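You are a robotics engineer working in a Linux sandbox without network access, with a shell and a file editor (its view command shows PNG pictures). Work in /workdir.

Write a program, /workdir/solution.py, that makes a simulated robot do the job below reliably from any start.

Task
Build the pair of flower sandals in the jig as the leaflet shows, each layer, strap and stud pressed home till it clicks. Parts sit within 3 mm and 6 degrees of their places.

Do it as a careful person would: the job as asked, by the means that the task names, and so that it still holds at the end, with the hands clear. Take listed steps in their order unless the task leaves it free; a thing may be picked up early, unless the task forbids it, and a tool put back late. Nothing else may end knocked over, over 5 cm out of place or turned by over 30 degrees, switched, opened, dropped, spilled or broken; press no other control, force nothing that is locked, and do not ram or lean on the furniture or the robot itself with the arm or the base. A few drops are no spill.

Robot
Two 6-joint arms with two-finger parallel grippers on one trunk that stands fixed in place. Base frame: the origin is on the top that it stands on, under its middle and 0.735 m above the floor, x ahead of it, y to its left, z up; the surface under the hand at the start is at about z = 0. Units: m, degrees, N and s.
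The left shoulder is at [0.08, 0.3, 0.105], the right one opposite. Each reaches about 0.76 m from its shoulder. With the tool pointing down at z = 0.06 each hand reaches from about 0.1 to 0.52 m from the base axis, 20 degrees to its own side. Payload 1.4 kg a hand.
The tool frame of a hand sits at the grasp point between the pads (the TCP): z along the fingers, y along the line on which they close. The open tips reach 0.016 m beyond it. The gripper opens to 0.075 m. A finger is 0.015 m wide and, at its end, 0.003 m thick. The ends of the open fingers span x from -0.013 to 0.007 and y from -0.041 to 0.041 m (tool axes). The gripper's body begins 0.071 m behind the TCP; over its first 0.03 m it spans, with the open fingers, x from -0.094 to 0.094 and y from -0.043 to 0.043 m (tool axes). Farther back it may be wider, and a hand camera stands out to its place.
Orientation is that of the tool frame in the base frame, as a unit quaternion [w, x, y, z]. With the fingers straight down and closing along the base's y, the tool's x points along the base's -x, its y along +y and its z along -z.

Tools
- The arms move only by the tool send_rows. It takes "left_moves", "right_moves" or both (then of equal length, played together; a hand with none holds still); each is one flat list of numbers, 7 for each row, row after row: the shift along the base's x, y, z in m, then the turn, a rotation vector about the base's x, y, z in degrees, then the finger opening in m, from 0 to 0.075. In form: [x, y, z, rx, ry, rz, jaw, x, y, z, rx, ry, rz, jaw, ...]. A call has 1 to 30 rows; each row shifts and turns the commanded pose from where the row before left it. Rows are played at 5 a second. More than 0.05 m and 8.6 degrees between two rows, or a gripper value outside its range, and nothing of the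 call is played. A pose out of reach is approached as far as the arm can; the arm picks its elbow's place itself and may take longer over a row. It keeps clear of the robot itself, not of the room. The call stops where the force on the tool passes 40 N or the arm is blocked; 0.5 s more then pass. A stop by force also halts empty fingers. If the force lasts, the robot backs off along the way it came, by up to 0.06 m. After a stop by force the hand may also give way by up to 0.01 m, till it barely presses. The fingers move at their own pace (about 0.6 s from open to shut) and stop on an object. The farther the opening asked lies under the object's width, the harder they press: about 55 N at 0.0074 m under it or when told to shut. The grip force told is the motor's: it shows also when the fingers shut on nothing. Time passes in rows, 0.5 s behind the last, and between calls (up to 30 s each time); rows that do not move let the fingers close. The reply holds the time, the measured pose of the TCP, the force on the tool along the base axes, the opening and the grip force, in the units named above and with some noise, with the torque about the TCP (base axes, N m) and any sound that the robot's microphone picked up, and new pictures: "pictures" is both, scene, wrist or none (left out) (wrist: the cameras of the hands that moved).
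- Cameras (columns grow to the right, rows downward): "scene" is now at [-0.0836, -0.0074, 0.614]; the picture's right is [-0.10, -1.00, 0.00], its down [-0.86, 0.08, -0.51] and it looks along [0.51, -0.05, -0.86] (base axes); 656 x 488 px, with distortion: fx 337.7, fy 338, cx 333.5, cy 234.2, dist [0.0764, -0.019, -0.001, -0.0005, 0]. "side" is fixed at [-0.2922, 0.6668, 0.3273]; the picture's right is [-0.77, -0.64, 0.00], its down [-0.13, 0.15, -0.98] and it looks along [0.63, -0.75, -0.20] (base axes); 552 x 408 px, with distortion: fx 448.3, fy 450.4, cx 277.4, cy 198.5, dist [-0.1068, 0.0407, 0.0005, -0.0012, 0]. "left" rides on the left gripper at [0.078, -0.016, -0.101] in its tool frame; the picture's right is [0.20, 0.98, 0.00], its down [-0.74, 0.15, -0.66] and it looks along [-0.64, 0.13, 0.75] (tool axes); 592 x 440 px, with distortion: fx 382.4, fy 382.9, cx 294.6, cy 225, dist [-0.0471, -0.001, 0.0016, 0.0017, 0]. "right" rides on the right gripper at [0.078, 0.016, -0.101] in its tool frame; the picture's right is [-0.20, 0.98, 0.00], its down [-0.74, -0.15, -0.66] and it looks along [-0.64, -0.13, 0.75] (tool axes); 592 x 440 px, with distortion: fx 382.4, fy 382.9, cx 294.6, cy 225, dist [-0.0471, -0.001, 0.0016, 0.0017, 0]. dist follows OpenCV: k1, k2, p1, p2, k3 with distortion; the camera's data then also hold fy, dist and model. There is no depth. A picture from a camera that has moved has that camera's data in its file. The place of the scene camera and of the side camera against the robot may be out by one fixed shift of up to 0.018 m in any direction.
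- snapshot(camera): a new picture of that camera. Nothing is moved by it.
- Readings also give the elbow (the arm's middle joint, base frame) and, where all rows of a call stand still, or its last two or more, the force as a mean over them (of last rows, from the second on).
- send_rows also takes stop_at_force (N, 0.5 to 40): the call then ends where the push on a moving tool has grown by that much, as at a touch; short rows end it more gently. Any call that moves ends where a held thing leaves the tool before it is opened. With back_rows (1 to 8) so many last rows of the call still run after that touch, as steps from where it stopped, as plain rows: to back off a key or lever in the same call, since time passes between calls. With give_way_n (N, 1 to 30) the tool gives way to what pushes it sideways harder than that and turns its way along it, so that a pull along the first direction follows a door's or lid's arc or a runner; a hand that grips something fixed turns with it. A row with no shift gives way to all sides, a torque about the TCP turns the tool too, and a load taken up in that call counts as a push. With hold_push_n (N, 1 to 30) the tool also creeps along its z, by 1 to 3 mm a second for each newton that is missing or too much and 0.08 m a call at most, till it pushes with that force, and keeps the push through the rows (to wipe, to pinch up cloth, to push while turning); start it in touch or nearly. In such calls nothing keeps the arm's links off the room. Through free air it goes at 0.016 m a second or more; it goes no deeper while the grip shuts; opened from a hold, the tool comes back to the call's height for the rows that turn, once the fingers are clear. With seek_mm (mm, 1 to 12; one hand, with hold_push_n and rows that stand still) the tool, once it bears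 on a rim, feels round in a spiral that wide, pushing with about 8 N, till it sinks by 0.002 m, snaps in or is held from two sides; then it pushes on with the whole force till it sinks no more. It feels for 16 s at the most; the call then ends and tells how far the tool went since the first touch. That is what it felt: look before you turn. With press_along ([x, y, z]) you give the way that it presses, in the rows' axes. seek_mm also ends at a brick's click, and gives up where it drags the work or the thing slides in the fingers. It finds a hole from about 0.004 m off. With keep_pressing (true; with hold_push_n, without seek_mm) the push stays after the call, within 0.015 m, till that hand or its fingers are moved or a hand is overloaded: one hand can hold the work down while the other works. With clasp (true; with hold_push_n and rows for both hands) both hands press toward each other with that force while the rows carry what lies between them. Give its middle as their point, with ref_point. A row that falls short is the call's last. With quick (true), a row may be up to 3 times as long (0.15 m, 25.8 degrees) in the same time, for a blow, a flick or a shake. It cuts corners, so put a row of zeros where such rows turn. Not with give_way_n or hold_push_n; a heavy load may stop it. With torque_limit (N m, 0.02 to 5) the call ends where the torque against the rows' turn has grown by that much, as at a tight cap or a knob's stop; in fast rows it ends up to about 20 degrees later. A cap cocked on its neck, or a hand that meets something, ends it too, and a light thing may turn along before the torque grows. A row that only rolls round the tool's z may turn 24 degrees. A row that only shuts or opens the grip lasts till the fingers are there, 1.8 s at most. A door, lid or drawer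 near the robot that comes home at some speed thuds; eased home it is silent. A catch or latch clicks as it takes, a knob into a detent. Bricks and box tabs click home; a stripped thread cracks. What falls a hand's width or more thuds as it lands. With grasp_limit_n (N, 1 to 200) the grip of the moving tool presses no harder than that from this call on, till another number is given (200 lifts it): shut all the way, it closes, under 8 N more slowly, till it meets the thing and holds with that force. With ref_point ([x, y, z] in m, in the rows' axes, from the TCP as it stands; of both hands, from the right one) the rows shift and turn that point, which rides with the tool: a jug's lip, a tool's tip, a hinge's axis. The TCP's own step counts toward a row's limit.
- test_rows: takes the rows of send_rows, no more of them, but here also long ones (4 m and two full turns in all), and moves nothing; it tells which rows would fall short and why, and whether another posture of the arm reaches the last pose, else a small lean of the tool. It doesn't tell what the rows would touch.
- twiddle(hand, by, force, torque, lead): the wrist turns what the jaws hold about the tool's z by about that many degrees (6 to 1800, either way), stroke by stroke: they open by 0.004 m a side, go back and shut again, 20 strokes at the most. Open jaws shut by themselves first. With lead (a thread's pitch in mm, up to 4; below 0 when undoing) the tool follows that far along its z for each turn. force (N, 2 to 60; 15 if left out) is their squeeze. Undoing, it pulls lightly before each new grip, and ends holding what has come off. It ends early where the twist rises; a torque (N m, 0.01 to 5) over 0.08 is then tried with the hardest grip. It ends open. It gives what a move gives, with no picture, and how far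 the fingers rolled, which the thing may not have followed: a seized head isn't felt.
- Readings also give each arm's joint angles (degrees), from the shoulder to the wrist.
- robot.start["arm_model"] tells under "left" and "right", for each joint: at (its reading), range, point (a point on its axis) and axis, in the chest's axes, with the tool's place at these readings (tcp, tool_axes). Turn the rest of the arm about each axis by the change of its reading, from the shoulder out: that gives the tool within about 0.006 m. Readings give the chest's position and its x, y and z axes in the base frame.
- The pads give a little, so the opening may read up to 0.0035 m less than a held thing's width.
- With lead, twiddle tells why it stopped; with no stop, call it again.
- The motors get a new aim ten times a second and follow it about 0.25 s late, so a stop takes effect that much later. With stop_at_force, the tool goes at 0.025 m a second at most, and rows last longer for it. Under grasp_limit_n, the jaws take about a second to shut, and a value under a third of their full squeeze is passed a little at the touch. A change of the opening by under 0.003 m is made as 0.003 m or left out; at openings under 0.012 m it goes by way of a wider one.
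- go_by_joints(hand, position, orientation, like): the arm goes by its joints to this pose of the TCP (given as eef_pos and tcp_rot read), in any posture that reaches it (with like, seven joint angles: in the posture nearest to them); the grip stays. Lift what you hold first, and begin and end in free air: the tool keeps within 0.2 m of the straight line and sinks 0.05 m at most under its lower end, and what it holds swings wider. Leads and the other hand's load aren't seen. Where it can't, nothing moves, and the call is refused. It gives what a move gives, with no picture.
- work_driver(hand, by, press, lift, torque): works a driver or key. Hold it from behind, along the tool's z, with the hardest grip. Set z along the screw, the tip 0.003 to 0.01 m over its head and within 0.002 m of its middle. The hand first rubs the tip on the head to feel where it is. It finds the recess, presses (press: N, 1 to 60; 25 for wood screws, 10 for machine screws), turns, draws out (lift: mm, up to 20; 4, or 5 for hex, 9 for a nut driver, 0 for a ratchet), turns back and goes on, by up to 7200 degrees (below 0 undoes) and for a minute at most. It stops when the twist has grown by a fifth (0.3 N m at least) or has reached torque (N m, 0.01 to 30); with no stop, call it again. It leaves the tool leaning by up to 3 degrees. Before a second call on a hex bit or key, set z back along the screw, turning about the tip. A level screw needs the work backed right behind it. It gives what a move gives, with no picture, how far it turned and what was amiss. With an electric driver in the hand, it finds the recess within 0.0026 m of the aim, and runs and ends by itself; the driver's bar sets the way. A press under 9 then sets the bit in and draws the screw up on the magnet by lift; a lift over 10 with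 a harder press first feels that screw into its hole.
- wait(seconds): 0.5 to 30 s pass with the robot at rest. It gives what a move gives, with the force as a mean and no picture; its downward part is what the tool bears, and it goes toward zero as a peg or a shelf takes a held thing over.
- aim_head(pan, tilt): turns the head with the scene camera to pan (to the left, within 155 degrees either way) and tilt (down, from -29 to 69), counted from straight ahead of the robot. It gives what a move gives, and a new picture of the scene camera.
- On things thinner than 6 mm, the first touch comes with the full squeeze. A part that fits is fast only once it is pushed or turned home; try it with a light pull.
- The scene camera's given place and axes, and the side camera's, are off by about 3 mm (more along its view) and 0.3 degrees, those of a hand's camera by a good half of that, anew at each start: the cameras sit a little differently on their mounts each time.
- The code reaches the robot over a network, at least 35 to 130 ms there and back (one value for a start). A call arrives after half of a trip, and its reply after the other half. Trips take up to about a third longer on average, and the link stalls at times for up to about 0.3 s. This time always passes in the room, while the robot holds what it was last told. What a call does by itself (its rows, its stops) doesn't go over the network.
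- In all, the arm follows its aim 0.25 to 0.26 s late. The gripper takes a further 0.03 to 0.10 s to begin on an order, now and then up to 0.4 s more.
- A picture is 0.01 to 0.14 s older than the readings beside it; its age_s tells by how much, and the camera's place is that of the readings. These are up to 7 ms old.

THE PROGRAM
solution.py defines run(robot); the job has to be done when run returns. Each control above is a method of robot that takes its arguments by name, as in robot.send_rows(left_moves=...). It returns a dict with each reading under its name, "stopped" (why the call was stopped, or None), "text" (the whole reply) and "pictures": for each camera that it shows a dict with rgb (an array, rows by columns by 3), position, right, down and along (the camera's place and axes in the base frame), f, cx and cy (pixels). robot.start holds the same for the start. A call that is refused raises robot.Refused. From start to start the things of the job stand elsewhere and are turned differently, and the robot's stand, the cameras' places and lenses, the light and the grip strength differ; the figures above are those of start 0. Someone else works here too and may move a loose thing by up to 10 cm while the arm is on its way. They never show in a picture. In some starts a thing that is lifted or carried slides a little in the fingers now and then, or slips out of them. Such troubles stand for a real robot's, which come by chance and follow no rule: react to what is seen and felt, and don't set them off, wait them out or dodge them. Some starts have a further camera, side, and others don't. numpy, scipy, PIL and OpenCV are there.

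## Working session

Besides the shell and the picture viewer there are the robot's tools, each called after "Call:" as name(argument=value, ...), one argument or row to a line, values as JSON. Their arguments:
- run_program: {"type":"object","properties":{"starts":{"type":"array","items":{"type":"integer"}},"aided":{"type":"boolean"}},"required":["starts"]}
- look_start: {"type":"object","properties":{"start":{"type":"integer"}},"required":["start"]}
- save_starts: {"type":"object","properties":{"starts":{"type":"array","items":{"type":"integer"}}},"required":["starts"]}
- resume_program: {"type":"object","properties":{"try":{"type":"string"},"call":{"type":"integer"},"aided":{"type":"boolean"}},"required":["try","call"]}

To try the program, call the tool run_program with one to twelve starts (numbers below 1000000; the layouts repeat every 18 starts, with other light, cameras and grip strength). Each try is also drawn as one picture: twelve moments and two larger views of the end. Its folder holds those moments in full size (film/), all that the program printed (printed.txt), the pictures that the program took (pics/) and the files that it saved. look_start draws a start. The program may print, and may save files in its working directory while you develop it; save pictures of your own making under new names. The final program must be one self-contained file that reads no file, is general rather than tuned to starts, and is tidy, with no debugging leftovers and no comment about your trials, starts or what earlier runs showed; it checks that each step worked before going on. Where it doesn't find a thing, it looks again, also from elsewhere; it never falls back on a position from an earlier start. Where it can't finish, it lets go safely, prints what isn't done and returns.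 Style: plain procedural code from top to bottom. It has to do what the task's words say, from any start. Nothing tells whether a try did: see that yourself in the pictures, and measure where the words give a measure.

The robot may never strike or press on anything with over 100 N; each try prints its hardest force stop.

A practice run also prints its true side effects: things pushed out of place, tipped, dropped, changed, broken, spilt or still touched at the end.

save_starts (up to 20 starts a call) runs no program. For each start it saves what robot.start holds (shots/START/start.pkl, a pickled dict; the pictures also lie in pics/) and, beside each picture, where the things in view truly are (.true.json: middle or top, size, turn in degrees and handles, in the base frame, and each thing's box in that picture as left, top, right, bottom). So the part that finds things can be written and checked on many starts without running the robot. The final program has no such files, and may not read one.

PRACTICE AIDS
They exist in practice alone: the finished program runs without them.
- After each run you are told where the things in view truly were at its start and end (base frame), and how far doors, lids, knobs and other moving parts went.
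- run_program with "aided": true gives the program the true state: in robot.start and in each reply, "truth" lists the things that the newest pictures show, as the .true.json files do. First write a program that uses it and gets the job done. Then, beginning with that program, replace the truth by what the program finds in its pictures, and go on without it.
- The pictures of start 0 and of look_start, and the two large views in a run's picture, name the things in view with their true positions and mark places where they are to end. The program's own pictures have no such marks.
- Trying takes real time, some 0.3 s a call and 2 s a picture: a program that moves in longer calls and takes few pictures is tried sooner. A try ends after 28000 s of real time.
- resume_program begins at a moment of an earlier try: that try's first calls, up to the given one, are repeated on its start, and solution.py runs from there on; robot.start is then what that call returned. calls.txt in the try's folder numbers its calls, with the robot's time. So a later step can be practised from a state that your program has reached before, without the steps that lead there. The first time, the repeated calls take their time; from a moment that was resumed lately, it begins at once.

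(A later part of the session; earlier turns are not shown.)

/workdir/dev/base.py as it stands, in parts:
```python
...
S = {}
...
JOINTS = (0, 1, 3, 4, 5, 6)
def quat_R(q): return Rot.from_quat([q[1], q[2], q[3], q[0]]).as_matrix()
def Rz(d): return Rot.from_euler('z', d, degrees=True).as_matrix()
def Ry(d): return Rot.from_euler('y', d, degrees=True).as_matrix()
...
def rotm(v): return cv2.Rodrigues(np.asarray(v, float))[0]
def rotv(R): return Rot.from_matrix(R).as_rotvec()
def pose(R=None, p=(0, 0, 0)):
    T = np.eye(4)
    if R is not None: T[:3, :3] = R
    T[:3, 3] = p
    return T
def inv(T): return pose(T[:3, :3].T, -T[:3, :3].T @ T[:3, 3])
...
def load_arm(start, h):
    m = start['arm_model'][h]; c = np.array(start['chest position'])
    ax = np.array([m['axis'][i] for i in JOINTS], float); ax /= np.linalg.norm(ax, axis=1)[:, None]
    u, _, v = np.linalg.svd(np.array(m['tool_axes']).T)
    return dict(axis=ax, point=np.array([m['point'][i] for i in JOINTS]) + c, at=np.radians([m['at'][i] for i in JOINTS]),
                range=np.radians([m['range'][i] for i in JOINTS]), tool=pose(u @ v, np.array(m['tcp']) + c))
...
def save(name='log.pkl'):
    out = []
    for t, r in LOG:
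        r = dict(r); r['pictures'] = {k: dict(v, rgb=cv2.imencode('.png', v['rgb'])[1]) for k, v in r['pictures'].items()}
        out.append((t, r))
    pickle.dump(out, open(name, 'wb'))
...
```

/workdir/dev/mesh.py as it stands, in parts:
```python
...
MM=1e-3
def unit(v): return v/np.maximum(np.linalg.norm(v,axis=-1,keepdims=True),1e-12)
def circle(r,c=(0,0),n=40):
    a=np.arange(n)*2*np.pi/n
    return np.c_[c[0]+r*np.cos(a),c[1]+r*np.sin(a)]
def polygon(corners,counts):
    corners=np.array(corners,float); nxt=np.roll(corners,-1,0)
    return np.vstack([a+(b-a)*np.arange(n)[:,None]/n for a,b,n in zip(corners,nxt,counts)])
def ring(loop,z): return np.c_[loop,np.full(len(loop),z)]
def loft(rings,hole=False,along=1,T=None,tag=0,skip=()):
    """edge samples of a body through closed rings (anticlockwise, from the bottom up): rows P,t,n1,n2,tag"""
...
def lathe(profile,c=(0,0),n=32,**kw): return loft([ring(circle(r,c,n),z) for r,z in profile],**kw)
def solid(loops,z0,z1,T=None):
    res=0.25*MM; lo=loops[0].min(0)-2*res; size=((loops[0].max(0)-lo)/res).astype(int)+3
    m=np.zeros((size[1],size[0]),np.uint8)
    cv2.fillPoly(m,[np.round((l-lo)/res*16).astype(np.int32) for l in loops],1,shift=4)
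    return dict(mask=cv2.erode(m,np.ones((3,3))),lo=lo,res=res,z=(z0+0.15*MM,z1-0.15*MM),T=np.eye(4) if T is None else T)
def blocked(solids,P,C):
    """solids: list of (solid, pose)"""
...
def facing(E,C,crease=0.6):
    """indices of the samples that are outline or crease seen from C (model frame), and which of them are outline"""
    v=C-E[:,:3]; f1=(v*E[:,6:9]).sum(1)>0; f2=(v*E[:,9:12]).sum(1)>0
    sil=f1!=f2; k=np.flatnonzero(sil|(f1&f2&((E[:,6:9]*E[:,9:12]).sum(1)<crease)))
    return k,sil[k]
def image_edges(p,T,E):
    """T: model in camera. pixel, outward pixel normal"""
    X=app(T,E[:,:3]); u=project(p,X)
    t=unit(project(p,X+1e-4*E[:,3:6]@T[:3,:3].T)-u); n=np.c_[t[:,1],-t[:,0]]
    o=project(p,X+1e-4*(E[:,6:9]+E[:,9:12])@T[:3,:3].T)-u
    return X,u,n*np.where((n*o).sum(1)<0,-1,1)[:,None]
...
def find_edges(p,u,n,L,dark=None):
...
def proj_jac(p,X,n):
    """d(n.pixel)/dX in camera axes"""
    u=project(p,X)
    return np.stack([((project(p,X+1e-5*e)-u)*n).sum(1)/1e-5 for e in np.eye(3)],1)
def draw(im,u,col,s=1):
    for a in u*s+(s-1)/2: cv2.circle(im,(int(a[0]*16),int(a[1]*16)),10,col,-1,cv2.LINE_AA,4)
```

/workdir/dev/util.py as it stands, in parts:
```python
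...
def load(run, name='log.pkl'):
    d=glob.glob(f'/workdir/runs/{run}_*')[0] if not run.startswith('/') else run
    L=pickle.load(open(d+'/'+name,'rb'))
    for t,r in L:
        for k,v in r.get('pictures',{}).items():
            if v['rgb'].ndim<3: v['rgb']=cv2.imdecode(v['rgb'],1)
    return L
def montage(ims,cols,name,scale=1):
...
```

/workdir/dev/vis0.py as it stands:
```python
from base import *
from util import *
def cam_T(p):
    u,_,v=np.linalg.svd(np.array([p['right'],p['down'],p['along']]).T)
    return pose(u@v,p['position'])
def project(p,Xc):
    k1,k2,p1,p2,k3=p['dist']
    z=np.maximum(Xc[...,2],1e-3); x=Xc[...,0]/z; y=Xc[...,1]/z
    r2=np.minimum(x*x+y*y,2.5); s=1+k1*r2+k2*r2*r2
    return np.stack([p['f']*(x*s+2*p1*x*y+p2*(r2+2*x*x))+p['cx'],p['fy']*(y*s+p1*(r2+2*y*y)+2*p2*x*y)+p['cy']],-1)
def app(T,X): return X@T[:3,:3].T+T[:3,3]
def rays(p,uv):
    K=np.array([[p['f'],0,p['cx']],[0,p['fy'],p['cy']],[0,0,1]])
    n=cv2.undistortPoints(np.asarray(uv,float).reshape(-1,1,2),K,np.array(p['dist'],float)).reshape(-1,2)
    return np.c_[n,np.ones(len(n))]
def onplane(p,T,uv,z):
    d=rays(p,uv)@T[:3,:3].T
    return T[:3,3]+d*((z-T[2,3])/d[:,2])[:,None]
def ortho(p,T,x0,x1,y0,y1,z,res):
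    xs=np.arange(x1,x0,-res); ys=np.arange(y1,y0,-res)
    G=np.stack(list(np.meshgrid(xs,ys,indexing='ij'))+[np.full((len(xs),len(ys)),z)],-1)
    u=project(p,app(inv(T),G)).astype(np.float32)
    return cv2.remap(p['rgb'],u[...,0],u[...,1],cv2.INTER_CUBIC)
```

View /workdir/view/a.png

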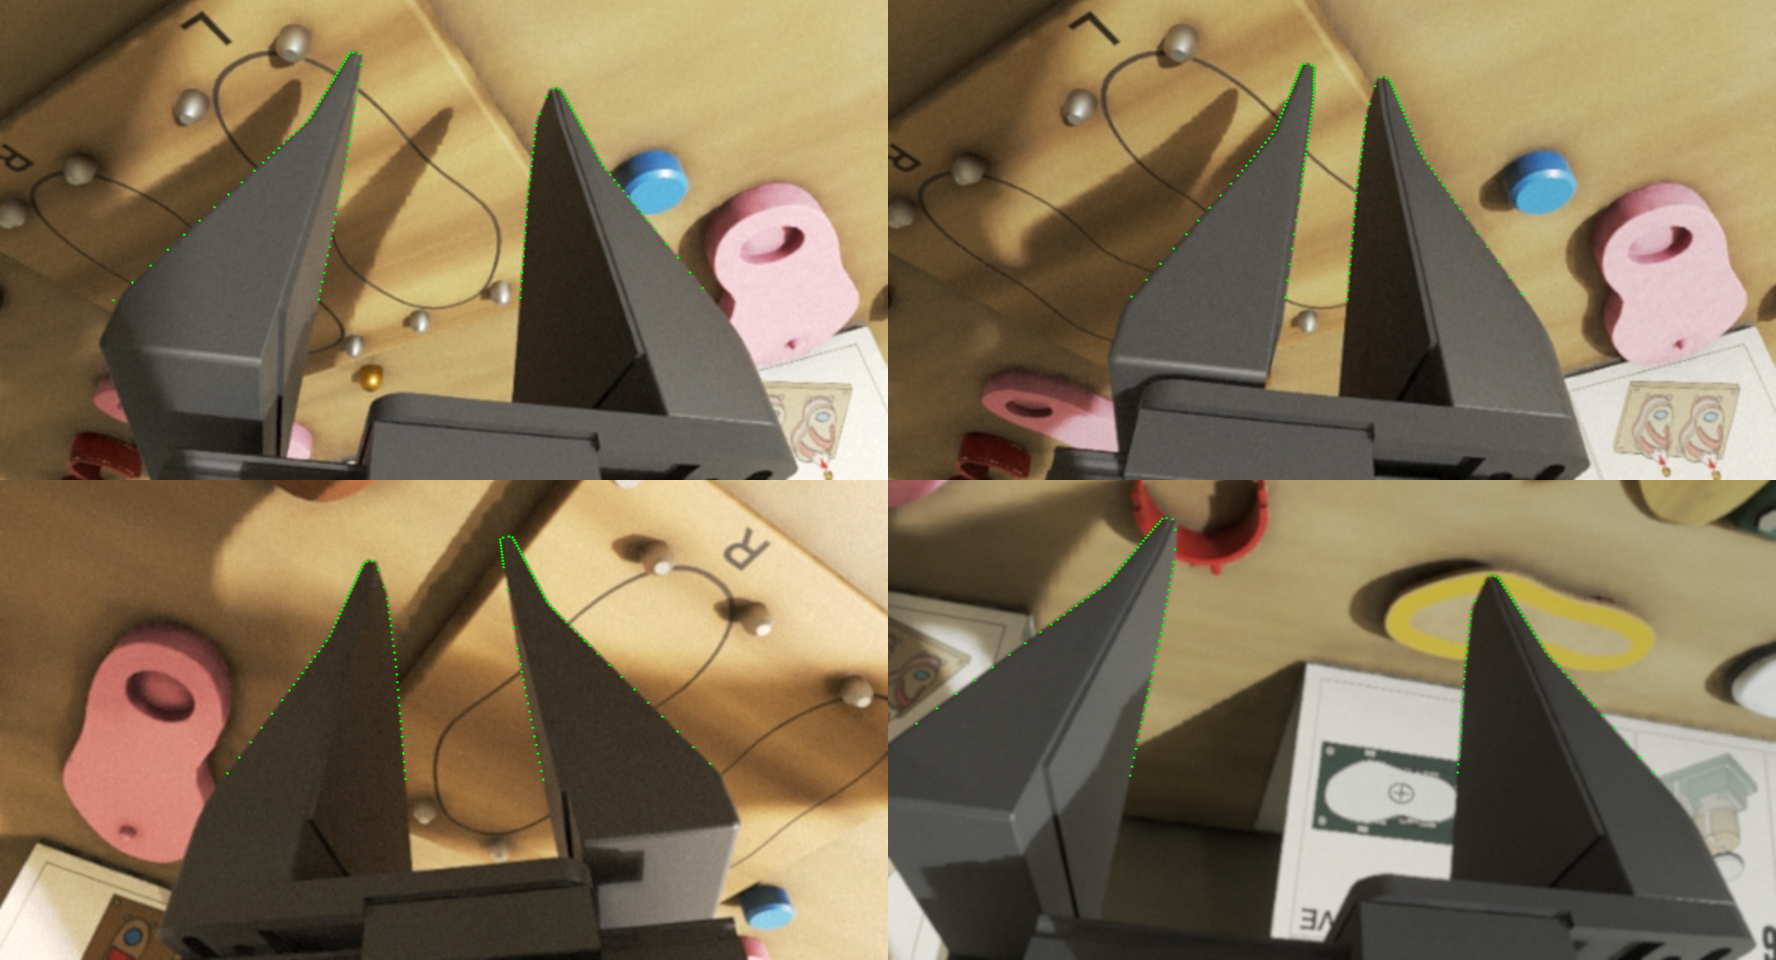

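```bash
cd /workdir/dev; cat > ba.py <<'EOF'
from mesh import *
from scipy.interpolate import CubicSpline
import sys,os
np.set_printoptions(precision=2,suppress=True,linewidth=200)
NOM={h:pose(np.array([[.2028*s,-.7387,-.6428],[.9792,.153*s,.1331*s],[0,-.6565,.7544]]),[.078,-.016*s,-.101]) for h,s in (('left',1),('right',-1))}
for h in NOM:
    u,_,v=np.linalg.svd(NOM[h][:3,:3]); NOM[h][:3,:3]=u@v
FINGER=np.array([[-72,7,-62,4,27,22],[-57.3,6.9,-60,3.6,26.5,20],[-26.7,7.4,-42.1,1.8,13.3,8],[-11.7,6.9,-28.3,.8,7.6,4],[2.6,6.8,-15.6,0,5.1,2.5],[15.5,6.6,-4.2,.2,3,2]])*MM
def hand_mask(p,M,w):
    m=np.zeros(p['rgb'].shape[:2],np.uint8); m[365:]=1
    for s in (1,-1):
        R=[np.array([[xf,yi,z],[xn,yi,z],[xn,yn,z],[xf,yf,z]]) for z,xn,xf,yi,yn,yf in FINGER]
        for r in R: r[:,1]=(r[:,1]+w/2)*s
        for a,c in zip(R,R[1:]): cv2.fillConvexPoly(m,cv2.convexHull(np.round(project(p,app(inv(M),np.vstack([a,c])))).astype(np.int32)),1)
    m[[0,-1]]=1; m[:,[0,-1]]=1
    return cv2.distanceTransform(1-m,cv2.DIST_L2,3)
def resample(P,n):
    P=np.vstack([P,P[:1]]); s=np.r_[0,np.cumsum(np.linalg.norm(np.diff(P,axis=0),axis=1))]; t=np.arange(n)*s[-1]/n
    return np.c_[np.interp(t,s,P[:,0]),np.interp(t,s,P[:,1])]
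def spline(P,n): return CubicSpline(np.arange(len(P)+1),np.vstack([P,P[:1]]),bc_type='periodic')(np.arange(n)*len(P)/n)
def normals(P):
    t=unit(np.roll(P,-1,0)-np.roll(P,1,0)); return np.c_[t[:,1],-t[:,0]]
O=np.load('outline0.npy')*[1,-1]
if cv2.contourArea((O*1000).astype(np.float32),True)<0: O=O[::-1]
O=np.roll(O,-O[:,0].argmin(),0)
from scipy.ndimage import gaussian_filter1d
O=resample(gaussian_filter1d(O,4,axis=0,mode='wrap'),40)/MM
P0=dict(outline=np.zeros(40),tread=[8,0,0.5],tpeg=[47,-3,-22,3,3.5,14,1],mid=[12,0],well=[-50.5,3,13,5],mpeg=[51,-3,3,17,1],
 bed=[7,0],hole=[-50.5,3,13],slots=[23,0,25.5,-9,-18,4,18,-9,8,1.8],
 toe=[30,27.5,27,24.5,22,6,8,26,1.2,2,2],post=[2.5,42,.7],instep=[40,19.5,37,16.5,20,6,8,18,1.2,2,2],
 cushion=[12.5,11.5,11,13],flower=[9.5,5.8,3.2,6,0],stud=[7,6,12.5,2.],
 jig=[12,-92,92,-100,100],jline=[0,45,0,0],pins=[68,-20,68,20,-68,-17,-68,22],pinshape=[3.5,6,9,2],screw=[82,90,4,1])
P0={k:np.array(v,float) for k,v in P0.items()}
def outline(P,side,off=0,n=160):
    L=spline(O+normals(O)*P['outline'][:,None],n); L=L+normals(L)*off
    return (L*[1,side])[::side]*MM
def rect(c,a,b,ang,cnt): return polygon(np.array([[-a,-b],[a,-b],[a,b],[-a,b]])@Rz(ang)[:2,:2].T+c,cnt)
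def peg(x,y,r,z0,z1,ch): return lathe(np.array([[r,z0],[r,z1-ch],[r-ch,z1]])*MM,np.array([x,y])*MM,16,along=2,tag=2,skip=(0,1)),solid([circle(r*MM,np.array([x,y])*MM)],z0*MM,(z1-ch)*MM)
def build(kind,side,P,sol=True):
    global solid
    E=[];Sd=[]
    if kind=='tread':
        h,o,c=P['tread']; L=outline(P,side,o); E+=[loft([ring(L,0),ring(L,h*MM)])]; Sd+=[solid([L],0,h*MM)]
        a,b,c,d,r,z,ch=P['tpeg']
        for x,y in ((a,b),(c,d)): e,s=peg(x,y*side,r,h,z,ch); E+=[e]; Sd+=[s]
    if kind=='mid':
        h,o=P['mid']; L=outline(P,side,o); x,y,r,z=P['well']; W=circle(r*MM,(x*MM,y*side*MM))
        E+=[loft([ring(L,0),ring(L,h*MM)]),loft([ring(W,z*MM),ring(W,h*MM)],True,tag=1)]; Sd+=[solid([L,W],0,h*MM)]
        E[-1][:40,6:9]=[0,0,1]
        x,y,r,z,ch=P['mpeg']; e,s=peg(x,y*side,r,h,z,ch); E+=[e]; Sd+=[s]
    if kind=='bed':
        h,o=P['bed']; L=outline(P,side,o); x,y,r=P['hole']; H=[circle(r*MM,(x*MM,y*side*MM))]; s=P['slots']
        for x,y,d,ang in (s[:4],s[4:8]):
            for k in (1,-1): H+=[rect(np.array([x,y*side])+Rz(ang*side)[:2,1]*d*k,s[8],s[9],ang*side,[8,2,8,2])*MM]
        E+=[loft([ring(L,0),ring(L,h*MM)])]+[loft([ring(W,0),ring(W,h*MM)],True,tag=1,skip=(0,)) for W in H]; Sd+=[solid([L]+H,0,h*MM)]
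    if kind in('toe','instep'):
        ao,bo,ai,bi,w,tl,tw,ty,tt,eo,ei=P[kind]; a=np.linspace(-np.pi/2,np.pi/2,41)
        arc=lambda A,B,e,a:np.c_[A*np.abs(np.cos(a))**(2/e),B*np.sign(a)*np.abs(np.sin(a))**(2/e)]
        L=np.vstack([arc(ao,bo,eo,a),arc(ai,bi,ei,a[::-1])])*MM
        E+=[loft([ring(L,-w/2*MM),ring(L,w/2*MM)],along=8)]; Sd+=[solid([L],-w/2*MM,w/2*MM)]
        for k in (1,-1):
            L=rect([-tl/2,ty*k],tl/2,tt,0,[3,1,3,1])*MM; e=loft([ring(L,-tw*MM),ring(L,tw*MM)],along=7,tag=1); e[e[:,0]>-1e-6,12]=-1
            E+=[e]; Sd+=[solid([L],-tw*MM,tw*MM)]
        if kind=='toe':
            r,z,ch=P['post']; T=pose(Ry(90))
            E+=[lathe(np.array([[r,ao],[r,z-ch],[r-ch,z]])*MM,n=16,along=4,T=T,tag=2,skip=(0,))]; Sd+=[solid([circle(r*MM)],ao*MM,(z-ch)*MM,T)]
    if kind=='cushion':
        r,h,r2,h2=P['cushion']; E+=[lathe(np.array([[r,0],[r,h],[r2,h2]])*MM,n=48,along=4)]; Sd+=[solid([circle(r*MM)],0,h*MM)]
    if kind=='flower':
        d,r,rh,h,_=P['flower']; a=np.arange(80)*2*np.pi/80; b=(a+np.pi/5)%(2*np.pi/5)-np.pi/5
        R=d*np.cos(b)+np.sqrt(np.maximum(r*r-(d*np.sin(b))**2,0)); L=np.c_[R*np.cos(a),R*np.sin(a)]*MM; W=circle(rh*MM,n=16)
        E+=[loft([ring(L,0),ring(L,h*MM)]),loft([ring(W,0),ring(W,h*MM)],True,tag=1)]; Sd+=[solid([L,W],0,h*MM)]
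    if kind=='stud':
        r,h,h2,e=P['stud']; a=np.linspace(0,1.45,8)
        E+=[lathe(np.array([[r,0]]+[[r*np.cos(t)**(2/e),h+(h2-h)*np.sin(t)**(2/e)] for t in a])*MM,n=40,along=2)]; Sd+=[solid([circle(r*MM)],0,h*MM)]
    if kind=='jig':
        h,x0,x1,y0,y1=P['jig']; L=polygon([[x0,y0],[x1,y0],[x1,y1],[x0,y1]],[40]*4)*MM
        E+=[loft([ring(L,0),ring(L,h*MM)],tag=4)]; Sd+=[solid([L],0,h*MM)]
        x,y,ang,off=P['jline']
        for s in (1,-1):
            T=pose(Rz(ang*s),[0,y*s*MM,h*MM]); L=ring(outline(P,s,off),0)
            e=loft([L-[0,0,1e-4],L],T=T,tag=3,skip=(0,))[:len(L)]; e[:,9:12]=[0,0,1]; E+=[e]
            r,z1,z2,r2=P['pinshape']
            for c in P['pins'].reshape(-1,2):
                c=(c+[0,y])*[1,s]*MM
                E+=[lathe(np.array([[r,h],[r,h+z1],[r2,h+z2]])*MM,c,16,along=2,tag=2,skip=(1,))]; Sd+=[solid([circle(r*MM,c)],h*MM,(h+z1)*MM)]
            a,b,r,z=P['screw']
            for k in (1,-1): E+=[lathe(np.array([[r,h],[r,h+z]])*MM,np.array([a*k+(x0+x1)/2,b*s])*MM,16,tag=1)]
    return np.vstack(E),Sd
USES=dict(tread=['outline','tread','tpeg'],mid=['outline','mid','well','mpeg'],bed=['outline','bed','hole','slots'],toe=['toe','post'],instep=['instep'],cushion=['cushion'],flower=['flower'],stud=['stud'],jig=['outline','jig','jline','pins','pinshape','screw'])
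KIND={'tread':'tread','midsole':'mid','footbed':'bed','toe':'toe','instep':'instep','cushion':'cushion','strap flower':'flower','stud':'stud'}
def things(truth):
    out=[]
    for t in truth:
        k=[v for n,v in KIND.items() if n in t['name']]
        if not k: continue
        k=k[0]; side=-1 if 'right' in t['name'] else 1; c=np.array(t['centre']); yaw=t['yaw']
        if k in('toe','instep'):
            yaw-=90; T=pose(Rz(yaw),c); T=T@pose(None,[-0.017,0,0])
        else: T=pose(Rz(yaw),[c[0],c[1],t['foot_top_z'][0]])
        out.append(dict(kind=k,side=side,T=T,T0=T.copy(),name=t['name']))
    return out
def visible(v,objs,models,i,margin=4):
    o=objs[i]; E=models[o['kind'],o['side']][0]; Tc=v['T']; T=inv(Tc)@o['T']
    if T[2,3]<0.03 or T[2,3]>0.42: return None
    k,sil=facing(E,inv(T)[:3,3]); k2=E[k,12]>=0; k,sil=k[k2],sil[k2]
    X,u,n=image_edges(v['p'],T,E[k]); q=np.clip(np.round(u).astype(int),0,[591,439])
    ok=(v['mask'][q[:,1],q[:,0]]>margin)&(X[:,2]>0.03)
    k,sil,X,u,n=[a[ok] for a in (k,sil,X,u,n)]
    if len(k)<8: return None
    ok=~blocked([(s,b['T']) for b in objs if np.linalg.norm(b['T'][:3,3]-o['T'][:3,3])<0.2 for s in models[b['kind'],b['side']][1]],app(Tc,X),Tc[:3,3])
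    if ok.sum()<8: return None
    return [a[ok] for a in (k,sil,X,u,n)]
def overlay(v,objs,models,s=1.5):
    im=cv2.resize(v['p']['rgb'],None,fx=s,fy=s,interpolation=cv2.INTER_CUBIC)
    for i in range(len(objs)):
        r=visible(v,objs,models,i)
        if r: draw(im,r[3][r[1]],(0,255,0),s); draw(im,r[3][~r[1]],(0,255,255),s)
    return im
def all_models(P,objs): return {k:build(*k,P) for k in {(o['kind'],o['side']) for o in objs}}
def get_views(runs):
    V=[]
    for run in runs:
        L=load(run); S['arm']={h:load_arm(L[0][1],h) for h in ('left','right')}
        for t,r in L:
            for h,p in r['pictures'].items():
                if h in NOM and t!='start':
                    M=NOM[h].copy(); M[:3,3]+=np.array({'left':[-.7,-2.4,1.5],'right':[.2,.3,.1]}[h])*MM
                    Tt=pose(quat_R(r[h+'_tcp_rot']),r[h+'_eef_pos']); Tt[:3,:3]=cam_T(p)[:3,:3]@M[:3,:3].T
                    V.append(dict(p=p,h=h,tag=t,T=Tt@M,T0=Tt@M,M=M,Tt=Tt,q=np.radians([r[h+'_joint angles'][i] for i in JOINTS]),F=r[h+'_ft_force'],mask=hand_mask(p,M,r[h+'_grip_width']).clip(0,255).astype(np.uint8)))
    return V,L[0][1]['truth']
def twist(x): return pose(rotm(x[3:]),x[:3])
def coarse(v,objs,models,R=32):
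    p=v['p']; lg=np.log(cv2.GaussianBlur(p['rgb'].astype(np.float32),(0,0),2)+12); lum=lg.mean(2,keepdims=True); f=np.dstack([0.5*lum,2*(lg-lum)])
    gx,gy=cv2.Sobel(f,-1,1,0)/8,cv2.Sobel(f,-1,0,1)/8
    U=[];N=[]
    for i in range(len(objs)):
        r=visible(v,objs,models,i,12)
        if r: U+=[r[3][r[1]]]; N+=[r[4][r[1]]]
    if not U: return 0
    U=np.vstack(U);N=np.vstack(N); st=max(1,len(U)//250); U=U[::st];N=N[::st]
    best=(0,)
    D=np.stack(np.meshgrid(np.arange(-R,R+1,2),np.arange(-R,R+1,2)),-1).reshape(-1,2)
    for a in (-3,-1.5,0,1.5,3):
      for sc in (0.96,1,1.04):
        q=np.clip(np.round((U-[295,225])@Rz(a)[:2,:2].T*sc+[295,225]+D[:,None]).astype(int),0,[591,439])
        g=np.linalg.norm(gx[q[...,1],q[...,0]]*N[:,:1]+gy[q[...,1],q[...,0]]*N[:,1:],axis=2)
        s=(np.tanh(g/0.04)*(v['mask'][q[...,1],q[...,0]]>6)).mean(1); j=s.argmax()
        if s[j]>best[0]: best=(s[j],a,sc,D[j])
    s,a,sc,d=best
    v['T']=v['T']@inv(pose(rotm([-d[1]/382,d[0]/382,np.radians(a)]),[0,0,0.17*(1/sc-1)]))
    return s
def adjust(V,objs,P,Ls,free=(),sig=None):
    names=[k for k in P if k in free]; at=dict(zip(names,np.cumsum([0]+[len(P[k]) for k in names]))); nP=sum(len(P[k]) for k in names)
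    nO=3*len(objs); n=nP+nO+6*len(V)
    for Lr in Ls:
        models=all_models(P,objs); dP={}
        for key in models:
            cols=[];D=[]
            for k in USES[key[0]]:
                if k in at:
                    for j in range(len(P[k])):
                        Q=dict(P); Q[k]=P[k].copy(); Q[k][j]+=0.02; cols.append(at[k]+j); D.append((build(*key,Q)[0][:,:3]-models[key][0][:,:3])/0.02)
            dP[key]=(cols,np.array(D))
        H=np.zeros((n,n)); b=np.zeros(n); res={}
        for vi,v in enumerate(V):
            c0=nP+nO+6*vi; v['n']=0; inl=0; v['H']=np.zeros((6,6))
            for i,o in enumerate(objs):
                r=visible(v,objs,models,i)
                if not r: continue
                k,sil,X,u,nn=r; key=o['kind'],o['side']; tag=models[key][0][k,12]
                d,g=find_edges(v['p'],u,nn,Lr,tag==3)
                w=np.clip(g/0.2,0,1)*(g>0.04)/(1+(d/(0.25*Lr))**2)**2*np.where(tag==4,0.2,1)
                Jx=proj_jac(v['p'],X,nn); Jo=Jx@(inv(v['T'])@o['T'])[:3,:3]; Xo=models[key][0][k,:3]
                J=np.c_[-Jx,-np.cross(X,Jx),Jo[:,:2],np.cross(Xo,Jo)[:,2]]; cols=list(range(c0,c0+6))+list(range(nP+3*i,nP+3*i+3))
                if dP[key][0]: J=np.c_[J,np.einsum('pnk,nk->np',dP[key][1][:,k],Jo)]; cols+=dP[key][0]
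                h=J.T@(J*w[:,None]); H[np.ix_(cols,cols)]+=h; b[cols]+=J.T@(w*d); v['H']+=h[:6,:6]
                res.setdefault(o['kind'],[]).extend(d[g>0.04]); v['n']+=len(d); inl+=((np.abs(d)<1)&(g>0.04)).sum()
            v['inl']=inl/max(1,v['n'])
            D=inv(v.get('Tp',v['T0']))@v['T']; x=np.r_[D[:3,3],rotv(D[:3,:3])]; pr=1/np.array(sig or [.004]*3+[.025]*3)**2*4
            H[c0:c0+6,c0:c0+6]+=np.diag(pr); b[c0:c0+6]-=pr*x
        for i,o in enumerate(objs):
            D=inv(o['T0'])@o['T']; x=np.r_[D[:2,3],rotv(D[:3,:3])[2]]; pr=1/np.array([.0003,.0003,.005] if o['kind'] in('tread','mid','bed') else [.0003,.0003,1] if o['kind'] in('stud','cushion') else [.01,.01,1])**2*30
            c=nP+3*i; H[c:c+3,c:c+3]+=np.diag(pr); b[c:c+3]-=pr*x
        for k in names:
            c=at[k]; m=len(P[k]); pr=np.full(m,0.5)
            if k in ('tread','mid','bed'): pr[1]=1e5 if k=='mid' else 10
            H[c:c+m,c:c+m]+=np.diag(pr); b[c:c+m]-=pr*(P[k]-P0[k])
        dx=np.linalg.solve(H,b)
        for k in names: P[k]=P[k]+dx[at[k]:at[k]+len(P[k])]
        for i,o in enumerate(objs): x=dx[nP+3*i:nP+3*i+3]; o['T']=o['T']@twist([x[0],x[1],0,0,0,x[2]])
        for vi,v in enumerate(V): v['T']=v['T']@twist(dx[nP+nO+6*vi:][:6])
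        print(Lr,{k:round(float(np.median(np.abs(r))),2) for k,r in res.items() if len(r)},flush=True)
def dump(V,objs,P):
    pickle.dump(([{k:x for k,x in v.items() if k not in('p','mask')} for v in V],objs,P),open('ba.pkl','wb'))
def restore(V):
    W,objs,P=pickle.load(open('ba.pkl','rb'))
    for v,w in zip(V,W): v.update(w)
    return objs,P
EOF
cat > ba1.py <<'EOF'
from ba import *
V,truth=get_views(['003','004']); objs=things(truth); P={k:v.copy() for k,v in P0.items()}
print(len(V))
models=all_models(P,objs)
montage([overlay(V[i],objs,models,1) for i in (0,2,8,10,60,72)],3,'a')
dump(V,objs,P)
EOF
time python3 ba1.py
```

```text
192
real	0m1.522s
user	0m1.388s
sys	0m0.256s
```

View /workdir/view/a.png

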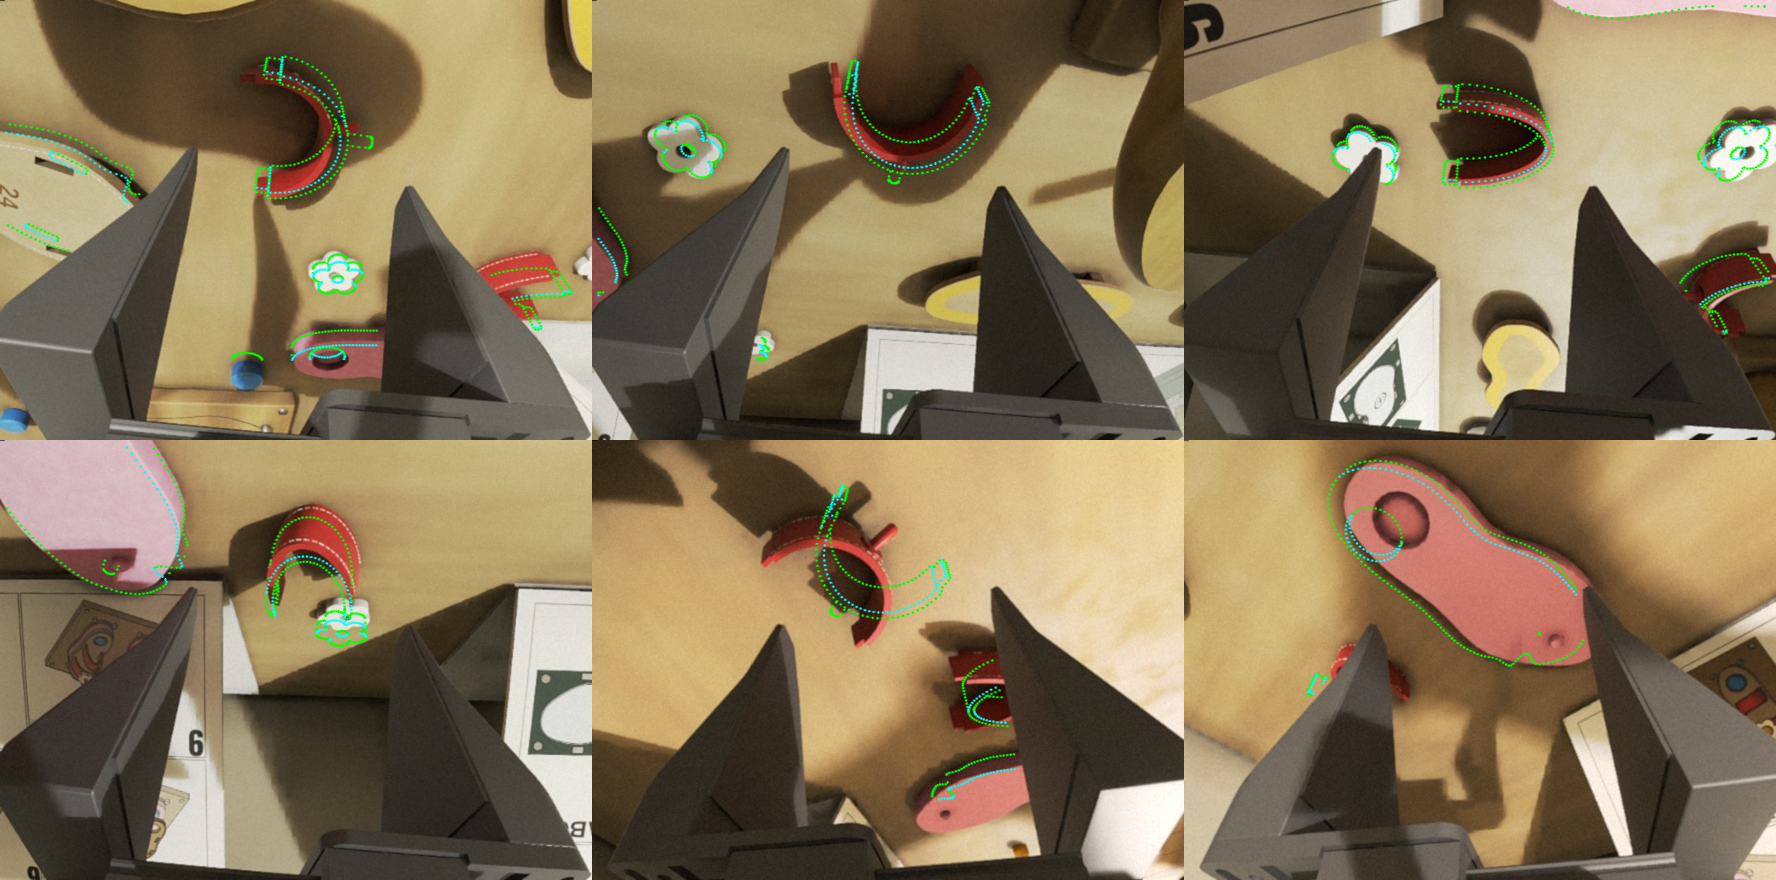

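```bash
cd /workdir/dev; python3 - <<'EOF'
import numpy as np,cv2
P=np.load('outline0.npy')
h=cv2.convexHull((P*1000).astype(np.float32),returnPoints=False)[:,0]
keep=np.array([(P[i,0]<0.02) or (i in h) for i in range(len(P))])
P=P[keep]; P=np.vstack([P,P[:1]]); s=np.r_[0,np.cumsum(np.linalg.norm(np.diff(P,axis=0),axis=1))]; t=np.arange(600)*s[-1]/600
np.save('outline0.npy',np.c_[np.interp(t,s,P[:,0]),np.interp(t,s,P[:,1])])
s=open('ba.py').read()
s=s.replace("yaw-=90;","yaw-=90*side;").replace("well=[-50.5,3,","well=[-50.5,0,").replace("hole=[-50.5,3,","hole=[-50.5,0,")
open('ba.py','w').write(s)
EOF
cat > ba1.py <<'EOF'
from ba import *
V,truth=get_views(['003','004']); objs=things(truth); P={k:v.copy() for k,v in P0.items()}
W=V[:103]
models=all_models(P,objs)
for v in W: coarse(v,objs,models)
adjust(W,objs,P,[10,8,6])
adjust(W,objs,P,[8,8,6,6,5,4,4,3,3],free=[k for k in P if k not in USES['jig'][1:]])
for k in P: print(k,P[k])
print([round(v['inl'],1) for v in W])
models=all_models(P,objs)
montage([overlay(V[i],objs,models,1) for i in (0,28,36,52,60,72)],3,'a')
dump(V,objs,P)
EOF
time python3 ba1.py
```

```text
10 {'flower': 1.97, 'cushion': 2.43, 'mid': 2.95, 'bed': 3.02, 'toe': 2.6, 'instep': 2.51, 'stud': 1.97, 'tread': 2.57}
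8 {'flower': 1.33, 'cushion': 1.56, 'mid': 2.32, 'bed': 2.31, 'toe': 2.11, 'instep': 2.09, 'stud': 1.06, 'tread': 2.1}
6 {'flower': 0.99, 'cushion': 1.05, 'mid': 1.84, 'bed': 1.71, 'toe': 1.6, 'instep': 1.71, 'stud': 0.72, 'tread': 1.68}
8 {'flower': 0.98, 'cushion': 1.03, 'mid': 2.15, 'bed': 2.1, 'toe': 1.89, 'instep': 1.98, 'stud': 0.62, 'tread': 1.92}
8 {'flower': 0.7, 'cushion': 0.76, 'mid': 2.02, 'bed': 2.01, 'toe': 1.78, 'instep': 1.94, 'stud': 0.56, 'tread': 1.69}
6 {'flower': 0.53, 'cushion': 0.57, 'mid': 1.53, 'bed': 1.5, 'toe': 1.43, 'instep': 1.54, 'stud': 0.49, 'tread': 1.3}
6 {'flower': 0.5, 'cushion': 0.53, 'mid': 1.47, 'bed': 1.46, 'toe': 1.36, 'instep': 1.52, 'stud': 0.46, 'tread': 1.2}
5 {'flower': 0.45, 'cushion': 0.52, 'mid': 1.24, 'bed': 1.24, 'toe': 1.2, 'instep': 1.33, 'stud': 0.41, 'tread': 0.99}
4 {'flower': 0.41, 'cushion': 0.47, 'mid': 1.06, 'bed': 1.04, 'toe': 1.04, 'instep': 1.16, 'stud': 0.38, 'tread': 0.84}
4 {'flower': 0.4, 'cushion': 0.45, 'mid': 1.06, 'bed': 1.04, 'toe': 1.06, 'instep': 1.15, 'stud': 0.37, 'tread': 0.83}
3 {'flower': 0.37, 'cushion': 0.42, 'mid': 0.88, 'bed': 0.84, 'toe': 0.88, 'instep': 0.94, 'stud': 0.35, 'tread': 0.68}
3 {'flower': 0.36, 'cushion': 0.44, 'mid': 0.88, 'bed': 0.84, 'toe': 0.88, 'instep': 0.95, 'stud': 0.34, 'tread': 0.66}
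outline [-0.07 -0.86 -0.77 -1.64 -2.03 -2.36 -2.13 -2.23 -2.09 -2.05 -1.68 -1.1  -0.46 -0.05  0.55  1.01  1.52  2.09  2.78  1.46 -0.05 -0.58 -0.27 -1.02 -0.69 -0.98 -0.56  0.35  0.19  0.38  0.59  1.    1.32
  1.49  2.28  2.42  2.84  3.15  2.78  1.61]
tread [ 7.11 -0.18  0.5 ]
tpeg [ 47.05  -1.64 -21.43   3.03   3.25  12.61   2.27]
mid [11.54  0.  ]
well [-49.34   0.11  13.03   6.11]
mpeg [51.43 -2.32  1.34 16.36  0.86]
bed [ 6.82 -0.54]
hole [-49.67   1.07  12.98]
slots [ 22.33   0.62  25.49  -8.3  -16.99   4.1   18.08  -6.37   7.1    1.68]
toe [30.12 27.68 26.65 24.7  21.4   5.55  7.66 26.26  1.04  1.97  2.04]
post [ 2.25 42.04  1.01]
instep [40.31 19.32 37.81 16.71 19.17  4.94  6.95 18.02  1.22  2.12  1.87]
cushion [12.42 10.93 10.74 12.53]
flower [9.31 6.47 3.19 4.91 0.  ]
stud [ 6.85  5.88 11.99  2.46]
jig [  12.  -92.   92. -100.  100.]
jline [ 0. 45.  0.  0.]
pins [ 68. -20.  68.  20. -68. -17. -68.  22.]
pinshape [3.5 6.  9.  2. ]
screw [82. 90.  4.  1.]
[np.float64(0.5), np.float64(0.6), np.float64(0.7), np.float64(0.5), np.float64(0.4), np.float64(0.6), np.float64(0.7), np.float64(0.6), np.float64(0.6), np.float64(0.6), np.float64(0.6), np.float64(0.5), np.float64(0.6), np.float64(0.6), np.float64(0.4), np.float64(0.5), np.float64(0.7), np.float64(0.5), np.float64(0.6), np.float64(0.6), np.float64(0.5), np.float64(0.4), np.float64(0.5), np.float64(0.5), np.float64(0.4), np.float64(0.4), np.float64(0.5), np.float64(0.5), np.float64(0.4), np.float64(0.5), np.float64(0.4), np.float64(0.5), np.float64(0.7), np.float64(0.7), np.float64(0.3), np.float64(0.4), np.float64(0.5), np.float64(0.6), np.float64(0.7), np.float64(0.6), np.float64(0.3), np.float64(0.5), np.float64(0.5), np.float64(0.6), np.float64(0.5), np.float64(0.5), np.float64(0.6), np.float64(0.5), np.float64(0.6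), np.float64(0.7), np.float64(0.6), np.float64(0.5), np.float64(0.7), np.float64(0.5), np.float64(0.2), np.float64(0.8), np.float64(0.4), np.float64(0.4), np.float64(0.4), np.float64(0.5), np.float64(0.4), np.float64(0.4), np.float64(0.4), np.float64(0.4), np.float64(0.4), np.float64(0.4), np.float64(0.4), np.float64(0.4), np.float64(0.5), np.float64(0.3), np.float64(0.4), np.float64(0.4), np.float64(0.6), np.float64(0.4), np.float64(0.5), np.float64(0.4), np.float64(0.5), np.float64(0.4), np.float64(0.5), np.float64(0.5), np.float64(0.5), np.float64(0.2), np.float64(0.4), np.float64(0.4), np.float64(0.4), np.float64(0.3), np.float64(0.5), np.float64(0.4), np.float64(0.3), np.float64(0.3), np.float64(0.6), np.float64(0.4), np.float64(0.5), np.float64(0.5), np.float64(0.4), np.float64(0.5), np.float64(0.5), np.float64(0.5), np.float64(0.4), np.float64(0.5), np.float64(0.6), np.float64(0.7), np.float64(0.6)]
real	0m41.551s
user	0m44.716s
sys	0m1.580s
```

View /workdir/view/a.png

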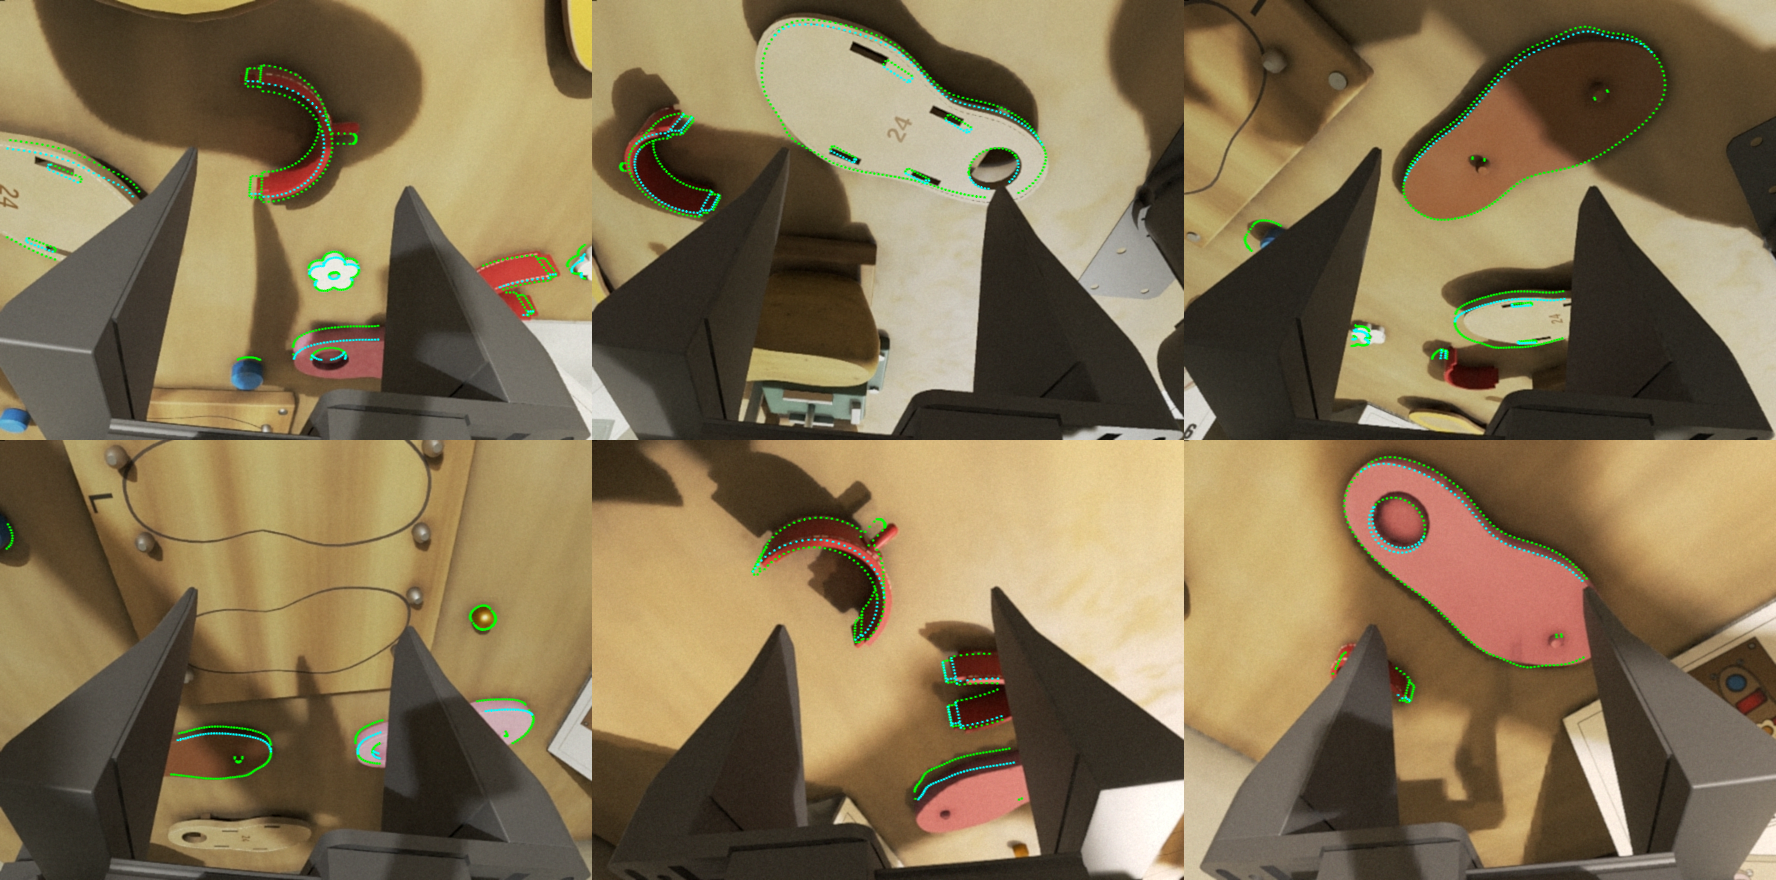

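```bash
cd /workdir/dev; cat > t.py <<'EOF'
from ba import *
V,truth=get_views(['003','004']); objs,P=restore(V)
J=[i for i,v in enumerate(V) if v['tag']=='jig']
sc=[]
G=np.stack(np.meshgrid(np.linspace(.23,.41,10),np.linspace(-.14,.06,10),[0.012]),-1).reshape(-1,3)
for i in J:
    v=V[i]; u=project(v['p'],app(inv(v['T0']),G)); q=np.clip(np.round(u).astype(int),0,[591,439]); sc.append((v['mask'][q[:,1],q[:,0]]>2).mean())
o=np.argsort(sc)[::-1][:2]; ims=[]
for k in o:
    v=V[J[k]]; im=ortho(v['p'],v['T0'],.195,.435,-.16,.08,.012,0.00028); print(J[k],sc[k])
    ims.append(im)
montage(ims,2,'a')
EOF
python3 t.py
```

```text
183 0.97
191 0.95
```

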